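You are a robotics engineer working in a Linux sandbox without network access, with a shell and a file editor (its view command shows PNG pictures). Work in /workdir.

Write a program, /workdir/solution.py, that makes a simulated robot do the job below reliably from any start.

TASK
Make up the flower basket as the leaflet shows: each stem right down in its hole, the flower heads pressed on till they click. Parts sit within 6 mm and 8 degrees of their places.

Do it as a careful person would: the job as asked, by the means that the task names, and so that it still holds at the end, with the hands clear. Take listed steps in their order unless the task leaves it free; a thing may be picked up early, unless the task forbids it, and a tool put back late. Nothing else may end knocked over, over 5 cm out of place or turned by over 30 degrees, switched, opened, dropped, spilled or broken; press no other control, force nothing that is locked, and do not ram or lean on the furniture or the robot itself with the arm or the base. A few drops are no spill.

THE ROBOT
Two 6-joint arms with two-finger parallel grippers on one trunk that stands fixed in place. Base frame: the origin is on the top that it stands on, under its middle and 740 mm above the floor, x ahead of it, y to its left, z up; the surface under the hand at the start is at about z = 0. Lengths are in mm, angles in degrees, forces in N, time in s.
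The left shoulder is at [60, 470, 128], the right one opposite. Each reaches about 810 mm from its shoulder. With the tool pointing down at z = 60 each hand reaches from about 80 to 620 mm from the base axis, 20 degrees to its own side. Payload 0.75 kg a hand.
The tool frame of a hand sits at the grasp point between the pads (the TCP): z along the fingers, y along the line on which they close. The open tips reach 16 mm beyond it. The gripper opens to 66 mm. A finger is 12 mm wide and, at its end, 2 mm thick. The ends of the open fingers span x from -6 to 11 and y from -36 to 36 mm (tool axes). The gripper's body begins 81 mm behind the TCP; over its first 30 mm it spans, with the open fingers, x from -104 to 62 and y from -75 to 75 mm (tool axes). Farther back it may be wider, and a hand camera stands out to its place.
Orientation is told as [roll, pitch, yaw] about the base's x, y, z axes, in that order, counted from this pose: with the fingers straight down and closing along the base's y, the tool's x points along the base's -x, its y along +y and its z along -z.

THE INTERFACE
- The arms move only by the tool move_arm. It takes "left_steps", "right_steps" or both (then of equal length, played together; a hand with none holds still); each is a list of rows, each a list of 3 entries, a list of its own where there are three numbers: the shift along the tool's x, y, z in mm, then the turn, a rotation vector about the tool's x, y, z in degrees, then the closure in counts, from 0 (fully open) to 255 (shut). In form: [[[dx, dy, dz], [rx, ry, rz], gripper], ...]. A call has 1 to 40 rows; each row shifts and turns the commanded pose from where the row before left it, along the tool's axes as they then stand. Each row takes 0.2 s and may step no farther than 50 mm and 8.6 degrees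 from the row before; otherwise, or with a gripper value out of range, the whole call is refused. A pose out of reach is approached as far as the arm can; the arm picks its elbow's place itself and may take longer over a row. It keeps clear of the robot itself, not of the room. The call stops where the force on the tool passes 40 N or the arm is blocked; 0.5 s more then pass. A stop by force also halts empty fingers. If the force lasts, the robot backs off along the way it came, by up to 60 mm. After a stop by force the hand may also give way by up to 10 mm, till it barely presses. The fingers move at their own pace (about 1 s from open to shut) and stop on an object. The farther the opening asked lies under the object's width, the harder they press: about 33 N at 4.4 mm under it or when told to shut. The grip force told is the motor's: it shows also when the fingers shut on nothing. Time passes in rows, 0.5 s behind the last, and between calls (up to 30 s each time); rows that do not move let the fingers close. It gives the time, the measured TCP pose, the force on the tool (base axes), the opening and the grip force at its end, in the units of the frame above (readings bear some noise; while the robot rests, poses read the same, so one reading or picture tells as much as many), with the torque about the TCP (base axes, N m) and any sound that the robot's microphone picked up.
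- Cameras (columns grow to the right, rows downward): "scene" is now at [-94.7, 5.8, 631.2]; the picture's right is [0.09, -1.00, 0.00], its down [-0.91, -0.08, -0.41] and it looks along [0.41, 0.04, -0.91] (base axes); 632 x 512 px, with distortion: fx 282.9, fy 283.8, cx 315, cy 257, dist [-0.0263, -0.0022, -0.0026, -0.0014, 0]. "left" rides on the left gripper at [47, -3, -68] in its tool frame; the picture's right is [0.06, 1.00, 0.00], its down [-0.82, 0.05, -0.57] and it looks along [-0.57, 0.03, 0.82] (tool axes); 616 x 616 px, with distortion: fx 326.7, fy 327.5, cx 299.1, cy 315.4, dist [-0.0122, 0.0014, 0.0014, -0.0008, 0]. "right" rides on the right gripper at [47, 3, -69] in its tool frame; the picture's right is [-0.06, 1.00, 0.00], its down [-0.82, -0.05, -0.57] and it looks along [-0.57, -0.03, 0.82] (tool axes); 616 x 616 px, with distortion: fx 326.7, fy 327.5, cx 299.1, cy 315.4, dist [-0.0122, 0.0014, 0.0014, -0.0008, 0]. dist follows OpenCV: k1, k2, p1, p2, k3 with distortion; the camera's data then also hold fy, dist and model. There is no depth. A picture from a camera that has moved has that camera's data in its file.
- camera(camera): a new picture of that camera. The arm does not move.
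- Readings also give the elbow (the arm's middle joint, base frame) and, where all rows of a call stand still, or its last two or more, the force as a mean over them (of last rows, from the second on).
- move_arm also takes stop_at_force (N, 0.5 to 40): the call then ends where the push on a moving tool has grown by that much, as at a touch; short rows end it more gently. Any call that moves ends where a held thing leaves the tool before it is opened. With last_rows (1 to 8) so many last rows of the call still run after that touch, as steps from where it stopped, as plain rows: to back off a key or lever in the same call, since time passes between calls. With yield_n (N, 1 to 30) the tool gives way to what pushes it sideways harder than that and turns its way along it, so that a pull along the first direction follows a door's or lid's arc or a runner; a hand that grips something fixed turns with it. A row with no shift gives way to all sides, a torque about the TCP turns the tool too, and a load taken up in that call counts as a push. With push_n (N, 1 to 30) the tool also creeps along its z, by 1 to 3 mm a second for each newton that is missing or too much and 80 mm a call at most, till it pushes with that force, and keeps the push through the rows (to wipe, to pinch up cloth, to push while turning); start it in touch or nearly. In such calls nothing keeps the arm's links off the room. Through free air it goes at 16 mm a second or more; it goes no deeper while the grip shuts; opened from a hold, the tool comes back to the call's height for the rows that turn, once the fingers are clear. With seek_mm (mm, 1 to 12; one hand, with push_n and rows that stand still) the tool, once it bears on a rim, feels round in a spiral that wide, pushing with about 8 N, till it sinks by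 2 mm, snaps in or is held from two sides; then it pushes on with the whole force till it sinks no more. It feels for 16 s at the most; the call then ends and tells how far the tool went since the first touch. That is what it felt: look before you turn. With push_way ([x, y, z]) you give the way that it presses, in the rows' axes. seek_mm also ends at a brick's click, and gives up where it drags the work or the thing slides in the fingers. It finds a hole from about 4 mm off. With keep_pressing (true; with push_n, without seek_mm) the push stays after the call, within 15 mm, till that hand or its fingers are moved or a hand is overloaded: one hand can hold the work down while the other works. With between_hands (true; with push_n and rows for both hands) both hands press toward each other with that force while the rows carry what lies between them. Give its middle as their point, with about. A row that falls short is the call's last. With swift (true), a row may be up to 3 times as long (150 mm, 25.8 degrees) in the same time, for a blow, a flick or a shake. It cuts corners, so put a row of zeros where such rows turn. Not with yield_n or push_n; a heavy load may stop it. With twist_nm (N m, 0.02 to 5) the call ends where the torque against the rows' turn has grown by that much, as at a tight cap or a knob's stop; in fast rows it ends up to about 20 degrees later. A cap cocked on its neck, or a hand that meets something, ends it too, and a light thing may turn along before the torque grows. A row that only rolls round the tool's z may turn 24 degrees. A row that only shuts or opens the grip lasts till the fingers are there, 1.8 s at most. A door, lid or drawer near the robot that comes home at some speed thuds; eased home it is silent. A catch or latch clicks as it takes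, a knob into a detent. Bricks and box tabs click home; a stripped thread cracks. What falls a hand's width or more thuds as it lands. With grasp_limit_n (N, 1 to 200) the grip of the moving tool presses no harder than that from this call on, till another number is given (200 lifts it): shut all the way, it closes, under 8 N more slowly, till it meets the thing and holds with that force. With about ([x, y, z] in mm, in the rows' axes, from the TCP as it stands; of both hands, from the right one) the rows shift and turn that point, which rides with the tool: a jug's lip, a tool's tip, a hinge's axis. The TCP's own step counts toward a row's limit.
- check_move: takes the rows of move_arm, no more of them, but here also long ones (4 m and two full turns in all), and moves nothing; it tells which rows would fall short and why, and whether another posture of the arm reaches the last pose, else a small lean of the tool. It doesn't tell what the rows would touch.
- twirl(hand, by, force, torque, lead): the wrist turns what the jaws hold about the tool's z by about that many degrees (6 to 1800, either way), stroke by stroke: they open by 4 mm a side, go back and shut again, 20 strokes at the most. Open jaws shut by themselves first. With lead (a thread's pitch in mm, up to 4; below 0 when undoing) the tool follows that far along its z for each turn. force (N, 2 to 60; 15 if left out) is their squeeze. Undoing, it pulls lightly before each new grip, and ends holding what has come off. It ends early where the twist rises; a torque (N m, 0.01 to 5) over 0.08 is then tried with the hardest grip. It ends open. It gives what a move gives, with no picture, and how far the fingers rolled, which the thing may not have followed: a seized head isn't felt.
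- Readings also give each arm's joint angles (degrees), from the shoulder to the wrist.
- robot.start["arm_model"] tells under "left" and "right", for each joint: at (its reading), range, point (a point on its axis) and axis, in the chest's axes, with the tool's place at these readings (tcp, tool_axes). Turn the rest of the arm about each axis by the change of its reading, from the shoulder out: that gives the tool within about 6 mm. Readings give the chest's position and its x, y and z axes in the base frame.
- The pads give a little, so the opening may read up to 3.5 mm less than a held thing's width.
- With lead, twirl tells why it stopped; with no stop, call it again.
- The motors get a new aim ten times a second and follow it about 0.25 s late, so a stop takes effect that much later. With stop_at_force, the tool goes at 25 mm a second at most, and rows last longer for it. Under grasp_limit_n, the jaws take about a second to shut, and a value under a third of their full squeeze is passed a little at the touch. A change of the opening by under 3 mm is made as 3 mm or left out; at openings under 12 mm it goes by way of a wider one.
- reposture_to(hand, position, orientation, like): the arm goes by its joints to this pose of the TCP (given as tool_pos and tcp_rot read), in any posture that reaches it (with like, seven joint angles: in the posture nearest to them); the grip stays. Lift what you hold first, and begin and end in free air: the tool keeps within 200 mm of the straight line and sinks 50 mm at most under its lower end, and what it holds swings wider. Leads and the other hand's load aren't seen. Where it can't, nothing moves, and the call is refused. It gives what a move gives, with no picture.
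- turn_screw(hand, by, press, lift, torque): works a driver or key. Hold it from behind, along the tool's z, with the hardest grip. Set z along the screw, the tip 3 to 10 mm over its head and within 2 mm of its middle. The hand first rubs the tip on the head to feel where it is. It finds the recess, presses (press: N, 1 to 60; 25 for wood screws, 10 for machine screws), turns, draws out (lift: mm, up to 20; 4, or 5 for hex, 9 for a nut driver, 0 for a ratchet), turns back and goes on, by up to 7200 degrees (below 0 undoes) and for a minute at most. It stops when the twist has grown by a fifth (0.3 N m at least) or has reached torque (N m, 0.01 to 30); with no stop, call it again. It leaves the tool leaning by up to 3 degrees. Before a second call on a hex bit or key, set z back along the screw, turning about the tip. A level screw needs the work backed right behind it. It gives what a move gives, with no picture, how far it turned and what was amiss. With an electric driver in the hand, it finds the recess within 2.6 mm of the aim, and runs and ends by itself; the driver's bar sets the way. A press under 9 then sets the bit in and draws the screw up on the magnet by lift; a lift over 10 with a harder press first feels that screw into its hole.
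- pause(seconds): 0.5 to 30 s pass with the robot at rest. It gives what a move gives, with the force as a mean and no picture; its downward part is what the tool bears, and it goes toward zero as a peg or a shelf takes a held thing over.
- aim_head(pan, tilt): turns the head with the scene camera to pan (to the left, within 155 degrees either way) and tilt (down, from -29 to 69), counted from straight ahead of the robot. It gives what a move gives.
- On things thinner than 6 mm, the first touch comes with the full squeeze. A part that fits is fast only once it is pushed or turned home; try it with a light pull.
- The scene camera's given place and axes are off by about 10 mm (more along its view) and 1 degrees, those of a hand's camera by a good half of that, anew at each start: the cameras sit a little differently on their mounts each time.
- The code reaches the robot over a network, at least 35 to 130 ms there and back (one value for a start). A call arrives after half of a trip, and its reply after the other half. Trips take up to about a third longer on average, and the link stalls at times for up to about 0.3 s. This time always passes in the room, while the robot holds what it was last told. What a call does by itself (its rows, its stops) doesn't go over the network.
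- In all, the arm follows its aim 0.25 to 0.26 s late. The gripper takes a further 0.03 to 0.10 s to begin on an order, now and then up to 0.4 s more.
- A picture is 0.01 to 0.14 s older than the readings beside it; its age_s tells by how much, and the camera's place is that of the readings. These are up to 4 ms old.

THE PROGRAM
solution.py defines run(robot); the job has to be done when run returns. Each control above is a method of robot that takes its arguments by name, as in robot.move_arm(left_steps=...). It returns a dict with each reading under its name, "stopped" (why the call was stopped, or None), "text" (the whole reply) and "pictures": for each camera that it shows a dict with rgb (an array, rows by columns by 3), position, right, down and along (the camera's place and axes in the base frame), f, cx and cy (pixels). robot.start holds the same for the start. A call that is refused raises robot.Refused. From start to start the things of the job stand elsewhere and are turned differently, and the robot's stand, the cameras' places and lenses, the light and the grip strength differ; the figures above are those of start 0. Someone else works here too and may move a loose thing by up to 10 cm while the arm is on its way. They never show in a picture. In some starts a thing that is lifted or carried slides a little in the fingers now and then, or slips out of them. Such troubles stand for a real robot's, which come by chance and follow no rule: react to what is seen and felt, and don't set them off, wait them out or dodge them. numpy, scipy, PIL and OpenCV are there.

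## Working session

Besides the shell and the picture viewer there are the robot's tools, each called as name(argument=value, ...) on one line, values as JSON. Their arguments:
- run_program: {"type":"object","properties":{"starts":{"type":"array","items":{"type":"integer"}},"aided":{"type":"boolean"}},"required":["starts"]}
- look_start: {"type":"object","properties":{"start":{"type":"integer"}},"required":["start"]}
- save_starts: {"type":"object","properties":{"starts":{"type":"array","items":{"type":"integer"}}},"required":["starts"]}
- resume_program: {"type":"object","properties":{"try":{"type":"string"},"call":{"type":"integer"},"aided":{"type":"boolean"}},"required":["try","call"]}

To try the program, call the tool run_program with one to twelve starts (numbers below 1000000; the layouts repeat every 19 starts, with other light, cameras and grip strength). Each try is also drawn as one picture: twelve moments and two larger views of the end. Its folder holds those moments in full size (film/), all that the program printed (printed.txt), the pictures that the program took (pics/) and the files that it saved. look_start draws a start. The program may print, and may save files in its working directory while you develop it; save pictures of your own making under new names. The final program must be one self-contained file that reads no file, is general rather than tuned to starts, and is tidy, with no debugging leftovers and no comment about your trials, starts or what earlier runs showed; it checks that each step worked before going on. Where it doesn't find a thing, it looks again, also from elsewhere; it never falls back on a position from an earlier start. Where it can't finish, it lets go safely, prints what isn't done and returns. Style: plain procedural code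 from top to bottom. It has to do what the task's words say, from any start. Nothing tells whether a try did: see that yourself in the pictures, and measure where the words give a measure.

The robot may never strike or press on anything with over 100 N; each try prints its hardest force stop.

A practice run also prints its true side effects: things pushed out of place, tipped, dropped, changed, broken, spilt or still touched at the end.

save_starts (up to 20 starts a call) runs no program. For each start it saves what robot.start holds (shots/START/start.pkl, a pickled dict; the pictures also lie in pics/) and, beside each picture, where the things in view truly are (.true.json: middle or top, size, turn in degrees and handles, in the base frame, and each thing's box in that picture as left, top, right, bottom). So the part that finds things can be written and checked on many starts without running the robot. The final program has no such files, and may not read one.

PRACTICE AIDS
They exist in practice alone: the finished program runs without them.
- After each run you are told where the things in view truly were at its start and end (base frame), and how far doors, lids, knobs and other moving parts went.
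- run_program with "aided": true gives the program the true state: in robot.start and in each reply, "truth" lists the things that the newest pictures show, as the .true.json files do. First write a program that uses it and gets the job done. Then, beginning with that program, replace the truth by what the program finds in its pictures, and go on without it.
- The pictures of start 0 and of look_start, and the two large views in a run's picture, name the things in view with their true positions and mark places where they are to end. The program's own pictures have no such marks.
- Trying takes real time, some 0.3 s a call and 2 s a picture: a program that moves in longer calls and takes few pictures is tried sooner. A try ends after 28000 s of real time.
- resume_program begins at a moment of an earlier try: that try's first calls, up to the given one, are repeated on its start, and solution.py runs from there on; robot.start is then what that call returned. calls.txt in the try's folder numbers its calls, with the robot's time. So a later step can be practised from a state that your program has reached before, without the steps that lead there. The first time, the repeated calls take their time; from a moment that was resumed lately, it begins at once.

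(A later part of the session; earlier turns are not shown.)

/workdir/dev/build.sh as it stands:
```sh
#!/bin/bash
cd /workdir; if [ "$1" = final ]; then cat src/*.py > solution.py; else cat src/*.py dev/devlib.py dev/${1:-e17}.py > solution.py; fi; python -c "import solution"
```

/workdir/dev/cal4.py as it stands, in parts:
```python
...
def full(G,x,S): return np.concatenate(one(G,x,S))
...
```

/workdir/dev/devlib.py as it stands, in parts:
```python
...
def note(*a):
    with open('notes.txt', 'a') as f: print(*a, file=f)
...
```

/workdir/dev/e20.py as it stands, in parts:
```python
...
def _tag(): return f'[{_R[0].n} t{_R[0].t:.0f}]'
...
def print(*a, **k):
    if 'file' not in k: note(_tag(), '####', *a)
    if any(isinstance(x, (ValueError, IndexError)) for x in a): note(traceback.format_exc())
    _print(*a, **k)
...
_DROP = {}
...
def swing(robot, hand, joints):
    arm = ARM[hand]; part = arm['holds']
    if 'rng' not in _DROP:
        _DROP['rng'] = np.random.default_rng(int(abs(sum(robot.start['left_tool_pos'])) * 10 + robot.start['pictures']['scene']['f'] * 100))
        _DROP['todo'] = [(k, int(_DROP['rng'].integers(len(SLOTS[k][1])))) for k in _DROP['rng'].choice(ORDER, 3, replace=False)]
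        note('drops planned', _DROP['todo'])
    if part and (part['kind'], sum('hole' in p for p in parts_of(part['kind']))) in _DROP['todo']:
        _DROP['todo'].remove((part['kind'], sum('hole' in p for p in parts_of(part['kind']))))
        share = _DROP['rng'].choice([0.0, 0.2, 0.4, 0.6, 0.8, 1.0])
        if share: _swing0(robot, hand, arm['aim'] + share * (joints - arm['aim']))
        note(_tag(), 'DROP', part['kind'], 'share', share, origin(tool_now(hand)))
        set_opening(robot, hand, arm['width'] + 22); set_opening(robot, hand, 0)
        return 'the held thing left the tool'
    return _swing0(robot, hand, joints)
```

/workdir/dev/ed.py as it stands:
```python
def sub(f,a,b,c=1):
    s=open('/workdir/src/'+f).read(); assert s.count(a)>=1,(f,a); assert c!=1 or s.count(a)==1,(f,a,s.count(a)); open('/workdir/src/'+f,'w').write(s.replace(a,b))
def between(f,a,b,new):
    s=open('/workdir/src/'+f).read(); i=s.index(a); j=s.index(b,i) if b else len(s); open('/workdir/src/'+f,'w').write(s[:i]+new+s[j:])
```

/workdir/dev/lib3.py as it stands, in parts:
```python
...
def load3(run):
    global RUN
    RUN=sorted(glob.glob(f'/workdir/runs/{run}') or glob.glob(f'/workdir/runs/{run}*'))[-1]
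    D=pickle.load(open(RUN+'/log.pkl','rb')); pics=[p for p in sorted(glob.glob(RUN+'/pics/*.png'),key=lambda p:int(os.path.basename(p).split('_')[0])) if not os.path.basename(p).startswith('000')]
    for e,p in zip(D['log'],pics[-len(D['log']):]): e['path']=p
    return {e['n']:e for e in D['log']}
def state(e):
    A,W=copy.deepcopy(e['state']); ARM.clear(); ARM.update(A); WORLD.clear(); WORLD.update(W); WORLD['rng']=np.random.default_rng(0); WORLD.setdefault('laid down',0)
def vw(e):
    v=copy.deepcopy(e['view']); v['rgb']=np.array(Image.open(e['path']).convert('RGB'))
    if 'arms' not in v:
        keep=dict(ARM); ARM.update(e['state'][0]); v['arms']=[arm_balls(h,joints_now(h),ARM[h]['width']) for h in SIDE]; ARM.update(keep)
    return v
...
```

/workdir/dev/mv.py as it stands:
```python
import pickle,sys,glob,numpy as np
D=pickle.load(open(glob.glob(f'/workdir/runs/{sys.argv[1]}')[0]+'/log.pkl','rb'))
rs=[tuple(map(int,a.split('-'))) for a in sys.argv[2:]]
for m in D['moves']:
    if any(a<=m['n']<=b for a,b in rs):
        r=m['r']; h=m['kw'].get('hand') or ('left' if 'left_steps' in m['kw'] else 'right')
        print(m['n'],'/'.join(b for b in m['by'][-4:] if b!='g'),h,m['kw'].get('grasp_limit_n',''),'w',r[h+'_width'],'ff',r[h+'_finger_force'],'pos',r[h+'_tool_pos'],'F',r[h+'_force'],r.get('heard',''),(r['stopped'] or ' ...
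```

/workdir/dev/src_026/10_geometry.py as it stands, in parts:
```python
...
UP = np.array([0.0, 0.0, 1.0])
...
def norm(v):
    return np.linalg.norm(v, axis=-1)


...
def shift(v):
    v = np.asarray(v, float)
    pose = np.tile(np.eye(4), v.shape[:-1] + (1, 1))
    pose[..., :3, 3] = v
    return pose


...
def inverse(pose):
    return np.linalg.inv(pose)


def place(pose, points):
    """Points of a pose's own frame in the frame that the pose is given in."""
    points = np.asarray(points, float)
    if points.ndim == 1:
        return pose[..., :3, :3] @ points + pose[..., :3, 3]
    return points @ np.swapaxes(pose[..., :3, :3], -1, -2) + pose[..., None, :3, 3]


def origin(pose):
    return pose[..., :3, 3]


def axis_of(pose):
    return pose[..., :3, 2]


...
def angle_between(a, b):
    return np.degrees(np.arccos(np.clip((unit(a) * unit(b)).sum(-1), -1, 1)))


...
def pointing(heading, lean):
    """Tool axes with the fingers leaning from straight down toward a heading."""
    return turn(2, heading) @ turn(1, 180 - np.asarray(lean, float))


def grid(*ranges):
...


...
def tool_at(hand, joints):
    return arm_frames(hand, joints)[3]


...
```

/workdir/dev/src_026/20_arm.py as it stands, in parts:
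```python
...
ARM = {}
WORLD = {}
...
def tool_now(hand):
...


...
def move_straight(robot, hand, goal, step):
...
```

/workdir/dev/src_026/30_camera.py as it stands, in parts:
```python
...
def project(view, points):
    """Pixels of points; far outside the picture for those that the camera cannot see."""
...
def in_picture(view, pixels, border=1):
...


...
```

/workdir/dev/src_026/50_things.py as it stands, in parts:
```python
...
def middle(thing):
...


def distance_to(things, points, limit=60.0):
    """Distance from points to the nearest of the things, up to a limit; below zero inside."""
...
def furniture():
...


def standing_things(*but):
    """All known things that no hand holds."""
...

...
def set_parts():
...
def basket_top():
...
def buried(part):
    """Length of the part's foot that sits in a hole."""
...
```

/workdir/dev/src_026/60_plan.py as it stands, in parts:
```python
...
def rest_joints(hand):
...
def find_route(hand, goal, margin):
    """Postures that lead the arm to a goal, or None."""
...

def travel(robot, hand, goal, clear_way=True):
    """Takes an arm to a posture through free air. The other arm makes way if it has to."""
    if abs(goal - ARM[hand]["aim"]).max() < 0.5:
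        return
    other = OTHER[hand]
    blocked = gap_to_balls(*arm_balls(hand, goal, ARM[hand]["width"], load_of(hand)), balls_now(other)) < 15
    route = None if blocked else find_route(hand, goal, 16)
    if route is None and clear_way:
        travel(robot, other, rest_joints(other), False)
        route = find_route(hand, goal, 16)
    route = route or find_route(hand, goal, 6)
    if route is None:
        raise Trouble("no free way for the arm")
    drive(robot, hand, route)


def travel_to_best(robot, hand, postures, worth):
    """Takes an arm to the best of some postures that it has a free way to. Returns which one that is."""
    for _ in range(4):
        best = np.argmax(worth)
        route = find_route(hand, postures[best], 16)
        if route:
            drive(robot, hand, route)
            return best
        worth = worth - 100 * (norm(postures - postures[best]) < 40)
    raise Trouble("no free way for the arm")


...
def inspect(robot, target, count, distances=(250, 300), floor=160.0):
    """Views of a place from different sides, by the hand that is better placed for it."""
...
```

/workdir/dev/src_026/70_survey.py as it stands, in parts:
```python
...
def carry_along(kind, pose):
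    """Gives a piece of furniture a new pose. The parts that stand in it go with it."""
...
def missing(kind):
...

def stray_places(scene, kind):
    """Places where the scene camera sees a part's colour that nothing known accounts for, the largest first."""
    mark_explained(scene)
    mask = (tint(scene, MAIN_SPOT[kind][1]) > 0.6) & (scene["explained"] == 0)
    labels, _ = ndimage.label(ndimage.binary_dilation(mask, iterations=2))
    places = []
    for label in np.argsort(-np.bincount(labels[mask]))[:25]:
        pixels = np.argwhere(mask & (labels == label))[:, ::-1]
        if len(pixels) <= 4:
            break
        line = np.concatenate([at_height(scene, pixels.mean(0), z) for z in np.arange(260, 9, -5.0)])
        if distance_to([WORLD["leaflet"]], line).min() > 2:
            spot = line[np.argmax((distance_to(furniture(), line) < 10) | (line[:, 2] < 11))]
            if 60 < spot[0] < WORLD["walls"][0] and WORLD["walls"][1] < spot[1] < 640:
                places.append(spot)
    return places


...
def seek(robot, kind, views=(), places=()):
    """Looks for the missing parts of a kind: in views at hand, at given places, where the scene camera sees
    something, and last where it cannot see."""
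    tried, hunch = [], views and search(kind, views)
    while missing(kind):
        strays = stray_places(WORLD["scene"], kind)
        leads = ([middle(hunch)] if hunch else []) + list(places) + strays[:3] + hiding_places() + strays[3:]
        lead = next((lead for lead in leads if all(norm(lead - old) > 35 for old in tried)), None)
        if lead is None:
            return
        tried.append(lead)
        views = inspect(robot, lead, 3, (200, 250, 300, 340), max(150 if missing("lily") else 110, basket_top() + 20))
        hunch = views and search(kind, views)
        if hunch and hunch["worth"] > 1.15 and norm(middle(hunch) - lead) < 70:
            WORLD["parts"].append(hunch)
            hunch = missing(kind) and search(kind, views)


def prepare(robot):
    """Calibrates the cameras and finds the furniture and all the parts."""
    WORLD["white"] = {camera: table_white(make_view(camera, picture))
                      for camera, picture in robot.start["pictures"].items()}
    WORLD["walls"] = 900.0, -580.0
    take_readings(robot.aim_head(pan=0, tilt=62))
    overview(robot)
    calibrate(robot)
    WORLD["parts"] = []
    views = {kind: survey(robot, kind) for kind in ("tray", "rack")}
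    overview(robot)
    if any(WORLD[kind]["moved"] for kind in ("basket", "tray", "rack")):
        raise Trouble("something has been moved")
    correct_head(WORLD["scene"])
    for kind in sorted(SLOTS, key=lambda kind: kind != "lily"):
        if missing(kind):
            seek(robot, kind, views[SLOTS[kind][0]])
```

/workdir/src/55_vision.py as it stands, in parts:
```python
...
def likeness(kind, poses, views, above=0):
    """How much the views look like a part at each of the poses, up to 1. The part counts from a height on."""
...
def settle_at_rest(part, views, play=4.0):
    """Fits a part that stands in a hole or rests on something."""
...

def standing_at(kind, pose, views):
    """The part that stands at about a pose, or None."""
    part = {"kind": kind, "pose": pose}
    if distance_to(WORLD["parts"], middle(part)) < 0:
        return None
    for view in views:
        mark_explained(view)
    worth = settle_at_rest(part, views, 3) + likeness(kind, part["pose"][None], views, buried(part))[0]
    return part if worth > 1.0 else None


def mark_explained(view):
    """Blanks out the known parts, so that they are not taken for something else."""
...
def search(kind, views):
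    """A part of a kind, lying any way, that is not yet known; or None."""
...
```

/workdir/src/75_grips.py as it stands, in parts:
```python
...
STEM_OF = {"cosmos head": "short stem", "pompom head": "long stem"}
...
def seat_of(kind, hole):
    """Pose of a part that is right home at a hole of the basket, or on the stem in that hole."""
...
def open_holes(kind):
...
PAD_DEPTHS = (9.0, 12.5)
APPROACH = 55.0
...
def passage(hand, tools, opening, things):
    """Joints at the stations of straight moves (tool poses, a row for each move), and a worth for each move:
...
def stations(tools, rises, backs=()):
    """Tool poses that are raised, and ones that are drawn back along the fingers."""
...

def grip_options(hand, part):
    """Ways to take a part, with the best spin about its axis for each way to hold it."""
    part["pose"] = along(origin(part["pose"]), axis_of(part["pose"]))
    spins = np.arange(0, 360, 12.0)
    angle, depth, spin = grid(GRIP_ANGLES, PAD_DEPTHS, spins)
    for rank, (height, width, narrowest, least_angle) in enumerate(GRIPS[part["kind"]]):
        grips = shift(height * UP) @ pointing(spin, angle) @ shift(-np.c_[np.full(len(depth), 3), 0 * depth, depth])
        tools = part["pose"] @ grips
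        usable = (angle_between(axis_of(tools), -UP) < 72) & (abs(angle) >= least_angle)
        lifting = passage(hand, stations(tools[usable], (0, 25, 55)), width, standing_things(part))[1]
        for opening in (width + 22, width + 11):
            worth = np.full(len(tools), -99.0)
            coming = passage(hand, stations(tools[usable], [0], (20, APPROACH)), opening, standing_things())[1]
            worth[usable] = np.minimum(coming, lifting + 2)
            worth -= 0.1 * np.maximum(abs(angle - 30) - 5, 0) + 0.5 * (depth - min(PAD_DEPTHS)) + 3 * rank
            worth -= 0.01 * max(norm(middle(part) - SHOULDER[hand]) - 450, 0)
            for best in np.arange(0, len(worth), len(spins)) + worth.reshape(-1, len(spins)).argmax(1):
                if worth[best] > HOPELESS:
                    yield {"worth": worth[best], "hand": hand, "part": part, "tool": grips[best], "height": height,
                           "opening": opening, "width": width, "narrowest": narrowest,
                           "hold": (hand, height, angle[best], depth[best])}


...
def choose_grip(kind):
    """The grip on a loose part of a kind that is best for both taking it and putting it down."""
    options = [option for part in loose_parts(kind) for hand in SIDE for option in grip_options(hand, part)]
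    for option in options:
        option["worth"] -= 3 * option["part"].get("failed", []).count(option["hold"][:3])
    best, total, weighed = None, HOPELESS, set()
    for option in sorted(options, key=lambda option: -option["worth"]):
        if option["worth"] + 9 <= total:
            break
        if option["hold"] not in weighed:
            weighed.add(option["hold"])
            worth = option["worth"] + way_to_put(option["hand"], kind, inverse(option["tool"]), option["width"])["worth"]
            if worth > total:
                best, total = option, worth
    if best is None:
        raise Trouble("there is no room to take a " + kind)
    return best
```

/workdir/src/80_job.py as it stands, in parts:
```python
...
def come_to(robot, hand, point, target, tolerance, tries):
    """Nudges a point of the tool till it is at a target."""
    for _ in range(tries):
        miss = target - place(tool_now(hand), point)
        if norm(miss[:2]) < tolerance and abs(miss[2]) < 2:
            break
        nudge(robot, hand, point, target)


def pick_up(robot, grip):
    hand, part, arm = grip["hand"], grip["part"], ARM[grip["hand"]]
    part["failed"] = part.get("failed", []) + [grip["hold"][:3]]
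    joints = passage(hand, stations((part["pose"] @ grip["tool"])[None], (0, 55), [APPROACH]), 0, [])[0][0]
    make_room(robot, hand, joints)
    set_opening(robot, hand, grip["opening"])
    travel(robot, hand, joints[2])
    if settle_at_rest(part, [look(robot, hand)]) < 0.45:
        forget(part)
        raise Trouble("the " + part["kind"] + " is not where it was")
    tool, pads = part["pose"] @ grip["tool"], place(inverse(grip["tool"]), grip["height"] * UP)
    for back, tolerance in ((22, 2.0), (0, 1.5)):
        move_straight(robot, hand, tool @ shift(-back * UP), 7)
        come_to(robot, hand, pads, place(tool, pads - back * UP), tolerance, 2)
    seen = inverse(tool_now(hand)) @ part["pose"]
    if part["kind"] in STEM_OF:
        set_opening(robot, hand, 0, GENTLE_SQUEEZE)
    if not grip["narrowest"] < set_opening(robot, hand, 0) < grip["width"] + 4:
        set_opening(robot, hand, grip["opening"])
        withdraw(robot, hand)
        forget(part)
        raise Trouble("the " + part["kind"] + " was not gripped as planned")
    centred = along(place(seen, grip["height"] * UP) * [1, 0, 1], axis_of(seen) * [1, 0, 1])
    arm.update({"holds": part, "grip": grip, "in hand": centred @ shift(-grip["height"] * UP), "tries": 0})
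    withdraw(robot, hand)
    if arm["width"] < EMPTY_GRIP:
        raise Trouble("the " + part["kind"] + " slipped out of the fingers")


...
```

```bash
cd /workdir && python - <<'E'
exec(open('dev/ed.py').read())
# routes
sub('60_plan.py','''    route = route or find_route(hand, goal, 6)
    if route is None:
''','''    route = route or find_route(hand, goal, 6)
    if route is None and clear_way:
        travel(robot, hand, rest_joints(hand), False)
        route = find_route(hand, goal, 16) or find_route(hand, goal, 6)
    if route is None:
''')
sub('60_plan.py','''    for _ in range(4):
        best = np.argmax(worth)
        route = find_route(hand, postures[best], 16)
''','''    for margin in (16, 16, 16, 12, 9, 7, 7):
        best = np.argmax(worth)
        route = find_route(hand, postures[best], margin)
''')
# fingertips stay above the ground
sub('75_grips.py','''def grip_options(hand, part):
''','''def sunk_by(tools, opening, spot):
    """How far the fingertips would be in the table or the furniture that lies under a spot."""
    heights = np.arange(0, spot[2], 0.5)
    level = heights[distance_to(furniture(), spot * [1, 1, 0] + np.outer(heights, UP)) <= 0].max(initial=0)
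    tips = place(tools, np.transpose(grid([-2.5, 9], [-opening / 2 - 2, opening / 2 + 2], [16])))
    return np.maximum(level + 1 - tips[..., 2].min(-1), 0)


def grip_options(hand, part):
''')
between('75_grips.py','        grips = shift(height * UP) @ pointing(spin, angle)','            worth -= 0.01 * max(','''        grips = shift(height * UP) @ pointing(spin, angle) @ shift(-np.c_[np.full(len(depth), 3), 0 * depth, depth])
        sunk = sunk_by(part["pose"] @ grips, width + 11, place(part["pose"], height * UP))
        tools = shift(np.outer(sunk, UP)) @ part["pose"] @ grips
        grips = inverse(part["pose"]) @ tools
        usable = (angle_between(axis_of(tools), -UP) < 72) & (abs(angle) >= least_angle) & (sunk < 7)
        lifting = passage(hand, stations(tools[usable], (0, 25, 55)), width, standing_things(part))[1]
        for opening in (width + 22, width + 11):
            worth = np.full(len(tools), -99.0)
            coming = passage(hand, stations(tools[usable], [0], (20, APPROACH)), opening, standing_things())[1]
            worth[usable] = np.minimum(coming, lifting + 2)
            worth -= 0.1 * np.maximum(abs(angle - 30) - 5, 0) + 0.5 * (depth - min(PAD_DEPTHS)) + 3 * rank + 0.7 * sunk
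''')
sub('75_grips.py','''option["worth"] -= 3 * option["part"].get("failed", []).count(option["hold"][:3])''','''option["worth"] -= 3 * option["part"].get("failed", []).count(option["hold"][:3]) ** 2''')
sub('80_job.py','''    for back, tolerance in ((22, 2.0), (0, 1.5)):
        move_straight(robot, hand, tool @ shift(-back * UP), 7)
''','''    tool = shift(sunk_by(tool, grip["width"] + 11, place(tool, pads)) * UP) @ tool
    for back, step, tolerance in ((22, 7, 2.0), (0, 4, 1.5)):
        move_straight(robot, hand, tool @ shift(-back * UP), step)
''')
sub('80_job.py','''    """Nudges a point of the tool till it is at a target."""
    for _ in range(tries):
        miss = target - place(tool_now(hand), point)
        if norm(miss[:2]) < tolerance and abs(miss[2]) < 2:
            break
''','''    """Nudges a point of the tool till it is at a target, or the hand bears on something."""
    for _ in range(tries):
        miss = target - place(tool_now(hand), point)
        if norm(miss[:2]) < tolerance and abs(miss[2]) < 2 or ARM[hand]["force"][2] > 12:
            break
''')
# seek
between('70_survey.py','        tried.append(lead)\n','\n\ndef prepare(robot):','''        tried.append(lead)
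        floor = max(150 if missing("lily") else 110, basket_top() + 20)
        views = inspect(robot, lead, 3, (200, 250, 300, 340), floor)
        gather_seated(kind, views, lead)
        hunch = views and missing(kind) and search(kind, views)
        if hunch and hunch["worth"] < 1.55 and norm(middle(hunch) - lead) < 70:
            hunch = search(kind, views[:2] + inspect(robot, middle(hunch), 3, (200, 250, 300), floor))
        if hunch and hunch["worth"] > 1.15 and norm(middle(hunch) - lead) < 70:
            WORLD["parts"].append(hunch)
            hunch = missing(kind) and search(kind, views)
''')
sub('70_survey.py','''def stray_places(scene, kind):
''','''def gather_seated(kind, views, near):
    """Notes the parts that the views show standing in their places in the basket, near a point."""
    for hole in open_holes(kind):
        seat = seat_of(kind, hole)
        part = views and missing(kind) and norm((origin(seat) - near)[:2]) < 60 and standing_at(kind, seat, views)
        if part:
            WORLD["parts"].append(part)


def stray_places(scene, kind):
''')
E
dev/build.sh e20; cat > /tmp/a.py <<'E'
exec(open('/workdir/dev/lib3.py').read())
# false positives / true positives of gather_seated over all seek triples in 027
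import re
for run in sorted(glob.glob('/workdir/runs/027_start*')):
    L=load3(os.path.basename(run)); seen=set(); kind=None; out=[]
    for l in open(RUN+'/notes.txt'):
        m=re.match(r'\[(\d+) t\d+\] > seek (.*)',l)
        if m: seen.add((int(m[1]),m[2].strip()))
    ns=[n for n in L if 'seek' in L[n]['stack']]
    for i in range(0,len(ns)-2,3):
        tri=ns[i:i+3]; kind=max(s for s in seen if s[0]<=tri[0])[1]; state(L[tri[-1]]); views=[vw(L[k]) for k in tri]
        for hole in open_holes(kind):
            seat=seat_of(kind,hole)
            if not all(in_picture(v,project(v,origin(seat)),40) for v in views): continue
            part={'kind':kind,'pose':seat}
            for v in views: mark_explained(v)
            w=settle_at_rest(part,views,3)+likeness(kind,part['pose'][None],views,buried(part))[0]
            out.append(f"{kind[:5]}{hole}:{w:.2f}")
    print(os.path.basename(run),' '.join(out))
E
python /tmp/a.py
```

```text
027_start38 short6:-0.19 short6:-0.10 cosmo4:-0.03
027_start39 short4:-0.22 short4:-0.13 pompo3:0.02 lily0:0.07
027_start41 cosmo4:-0.03 cosmo5:-0.04
027_start43 leaf 8:-0.15 long 1:1.08 long 2:0.15 long 1:1.33 long 2:0.28 long 2:0.05 long 2:0.03 long 1:0.85 long 1:1.15 long 2:0.35 long 1:0.90 long 2:0.14 long 1:1.40 long 2:0.13 cosmo6:-0.02 cosmo6:-0.04 cosmo6:-0.03 cosmo6:-0.03 cosmo6:-0.04 cosmo6:-0.04 cosmo6:-0.06 cosmo6:-0.04 cosmo6:-0.12 cosmo6:-0.04 cosmo6:-0.05 cosmo6:-0.06 cosmo6:-0.04 cosmo6:-0.06 cosmo6:-0.11 cosmo6:-0.03
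027_start45 short4:-0.11 cosmo5:-0.06
027_start47 short6:-0.16
027_start48 short6:-0.15 lily0:0.33
027_start49 short4:-0.09
027_start50 leaf 7:-0.12 leaf 8:-0.10 leaf 9:-0.13 leaf 7:-0.02 leaf 8:-0.11
027_start51 
027_start53 
027_start54 
```

```bash
cd /workdir && python - <<'E'
exec(open('dev/ed.py').read())
sub('55_vision.py','def standing_at(kind, pose, views):','def standing_at(kind, pose, views, least_worth=1.0):')
sub('55_vision.py','return part if worth > 1.0 else None','return part if worth > least_worth else None')
sub('70_survey.py','''        part = views and missing(kind) and norm((origin(seat) - near)[:2]) < 60 and standing_at(kind, seat, views)
        if part:
''','''        wanted = views and missing(kind) and norm((origin(seat) - near)[:2]) < 60
        part = wanted and standing_at(kind, seat, views, 0.75)
        if part:
''')
E
python - <<'E'
import glob,re,collections,pickle
C=collections.Counter()
for r in sorted(glob.glob('/workdir/runs/02[67]_start*')):
    T=open(r+'/notes.txt').read().split('\n')
    for i,l in enumerate(T):
        m=re.search(r"choose_grip == cosmos head .* tilt ([\d.]+) hold \['(\w+)', 18.0, ([-\d.]+), ([\d.]+)\]",l)
        if m and float(m[1])<5:
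            nxt=[t for t in T[i+1:i+4] if 'pick_up' in t or '####' in t][0]
            C[m[3],m[4],'ok' if 'pick_up' in nxt else 'BAD']+=1
            if 'pick_up' not in nxt: print(r[-11:],l,'\n',T[i+1],'\n',nxt)
print(sorted(C.items()))
E
python dev/mv.py 027_start38 493-499; sed -n '/cosmos head was not gripped/,+4p' runs/027_start38/notes.txt | cut -c1-200; cat dev/e19.py | head -50
```

```text
026_start36 [380 t505] choose_grip == cosmos head [264.41 257.53  16.48] tilt 0.0 hold ['left', 18.0, 10.0, 9.0] worth 6.8 open 66 lean 10  
 [383 t509] settle 0.92 cosmos head [264.36 257.07  16.58] tilt 0.1 true-est [-3.36 -1.07  0.42] tilt 0 z [4.0, 29.0]  
 [389 t520] #### Trouble: the cosmos head was not gripped as planned
027_start38 [489 t595] choose_grip == cosmos head [295.75 354.16  16.59] tilt 0.0 hold ['left', 18.0, 20.0, 9.0] worth 6.1 open 66 lean 20  
 [493 t600] settle 0.92 cosmos head [296.58 351.52  16.7 ] tilt 0.1 true-est [-9.58  0.48  0.3 ] tilt 0 z [4.0, 29.0]  
 [499 t612] #### Trouble: the cosmos head was not gripped as planned
[(('0.0', '9.0', 'ok'), 2), (('10.0', '9.0', 'BAD'), 1), (('10.0', '9.0', 'ok'), 29), (('20.0', '12.5', 'ok'), 8), (('20.0', '9.0', 'BAD'), 1), (('20.0', '9.0', 'ok'), 23), (('30.0', '12.5', 'ok'), 3), (('30.0', '9.0', 'ok'), 5)]
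494 pick_up/move_straight/follow left  w 66.0 ff 0.0 pos [282.8, 363.1, 48.2] F [1.2, -0.1, 5.4]  
495 pick_up/move_straight/follow left  w 66.0 ff 0.1 pos [289.4, 356.5, 29.2] F [1.4, 1.1, 4.4]  
496 take_step/pick_up/set_opening left 15 w 0.0 ff 22.4 pos [287.6, 356.9, 27.1] F [1.1, 0.9, 1.6]  
497 take_step/pick_up/set_opening left 200 w 0.0 ff 22.0 pos [287.5, 356.9, 27.0] F [0.7, 1.0, 1.9]  
498 take_step/pick_up/set_opening left 200 w 65.5 ff 0.1 pos [287.5, 356.8, 27.0] F [0.2, 1.0, 1.0]  
499 pick_up/withdraw/move_straight/follow left  w 65.5 ff 0.1 pos [282.6, 363.7, 85.5] F [1.2, -1.0, -6.1]  
[499 t612] #### Trouble: the cosmos head was not gripped as planned
[499 t612] > take_stock 
[502 t616] > seek cosmos head
[508 t625] search cosmos head [279.84 299.88  18.25] tilt 0.0 worth 1.75 true-est [-6.84  4.12 -1.25] tilt 0 z [4.0, 29.0] 
[508 t625] choose_grip == cosmos head [279.84 299.88  18.25] tilt 0.0 hold ['left', 18.0, 20.0, 9.0] worth 8.1 open 66 lean 20 

def run(robot):
    wake(robot); 
    WORLD["white"] = {camera: table_white(make_view(camera, picture)) for camera, picture in robot.start["pictures"].items()}
    WORLD["walls"] = 900.0, -580.0
    take_readings(robot.aim_head(pan=0, tilt=62)); overview(robot); calibrate(robot)
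    survey(robot, 'tray')
    rng = np.random.default_rng(int(robot.start['left_tool_pos'][0] * 10)); hand = 'left'; k = 0
    for part in parts_of('cosmos head'):
        grip = max((o for o in grip_options(hand, part) if o['hold'][2] in (20, 30)), key=lambda o: o['worth'])
        joints = passage(hand, stations((part["pose"] @ grip["tool"])[None], (0, 55), [APPROACH]), 0, [])[0][0]
        set_opening(robot, hand, 66); travel(robot, hand, joints[2])
        for i in range(12):
            sq, depth = [(200, 9), (15, 9), (200, 5), (9, 9)][k % 4]; k += 1
            if settle_at_rest(part, [look(robot, hand)], 5) < 0.45: note('lost'); break
            part['pose'] = shift(origin(part['pose']))
            off = rng.uniform(-1.5, 1.5, 3) + [0, 0, grip['hold'][3] - depth]
            tool = part['pose'] @ grip['tool'] @ shift(off)
            move_straight(robot, hand, tool, 8)
            at = place(inverse(tool_now(hand)) @ part['pose'], 21 * UP)
            w = set_opening(robot, hand, 0, sq)
            r = take_readings(robot.move_arm(left_steps=[[STILL, STILL, 255]] * 2))
            note('G', sq, depth, *at.round(1), w, r['left_width'], r['left_finger_force'])
            set_opening(robot, hand, 66, sq)
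            move_straight(robot, hand, tool @ shift(-30 * UP), 10)
            if w < 20: break
        move_straight(robot, hand, tool_at(hand, joints[2]), 10)
```

```bash
cd /workdir && grep -h -A2 'heard: snap' runs/02[467]_start*/notes.txt | grep -o 'relax load [0-9.]*' | sort | uniq -c; cp dev/e20.py dev/e21.py; sed -i "s/choice(ORDER, 3, replace=False)/choice(ORDER, 2, replace=False)/" dev/e21.py; cat >> dev/e21.py <<'E'
_press0 = press; _travel0 = travel
def press(robot, hand, most, is_home):
    part = ARM[hand]['holds']
    if part and part['kind'] in STEM_OF and _DROP['rng'].random() < 0.35:
        note(_tag(), 'DROP-like: no press'); most = 0
    return _press0(robot, hand, most, is_home)
def travel(robot, hand, goal, clear_way=True):
    caller = traceback.extract_stack()[-2].name
    if caller in ('hover', 'pick_up'):
        if 'moves' not in _DROP: _DROP['moves'] = list(_DROP['rng'].choice(32, 2, replace=False)); _DROP['count'] = -1
        _DROP['count'] += 1
        if _DROP['count'] in _DROP['moves']:
            tip = origin(tool_at(hand, goal))
            kind = 'basket' if caller == 'hover' else min(('rack', 'tray'), key=lambda k: norm(origin(WORLD[k]['pose']) - tip))
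            # plan for the true place was made; emulate by shifting both the belief and the goal
            d = _DROP['rng'].uniform(30, 80) * np.array([_DROP['rng'].choice([-1, 1]), _DROP['rng'].uniform(-.3, .3), 0])
            _DROP['pending'] = (kind, d)
    return _travel0(robot, hand, goal, clear_way)
_step0 = take_step
def take_step(robot):
    if 'steps' not in _DROP: _DROP['steps'] = list(_DROP['rng'].choice(32, 2, replace=False)); _DROP['step'] = -1
    _DROP['step'] += 1
    if _DROP['step'] in _DROP['steps']:
        holding = any(a['holds'] for a in ARM.values())
        kind = 'basket' if holding else ('tray' if 9 <= len(set_parts()) < 15 else 'rack')
        d = _DROP['rng'].uniform(25, 80) * np.array([_DROP['rng'].choice([-1, 1]), _DROP['rng'].uniform(-.3, .3), 0])
        note(_tag(), 'DROP-like: moved', kind, -d)
        carry_along(kind, shift(d) @ WORLD[kind]['pose']); WORLD[kind]['seen'] = shift(d) @ WORLD[kind]['seen']
    return _step0(robot)
travel = _travel0
E
python - <<'E'
s=open('/workdir/dev/e21.py').read()
i=s.index('def travel(robot, hand, goal'); j=s.index('_step0 = take_step')
open('/workdir/dev/e21.py','w').write(s[:i]+s[j:].replace('travel = _travel0\n',''))
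E
dev/build.sh e21
```

```text
      5 relax load 0.0
      9 relax load 12.0
      2 relax load 15.0
     30 relax load 3.0
     84 relax load 6.0
     54 relax load 9.0
```

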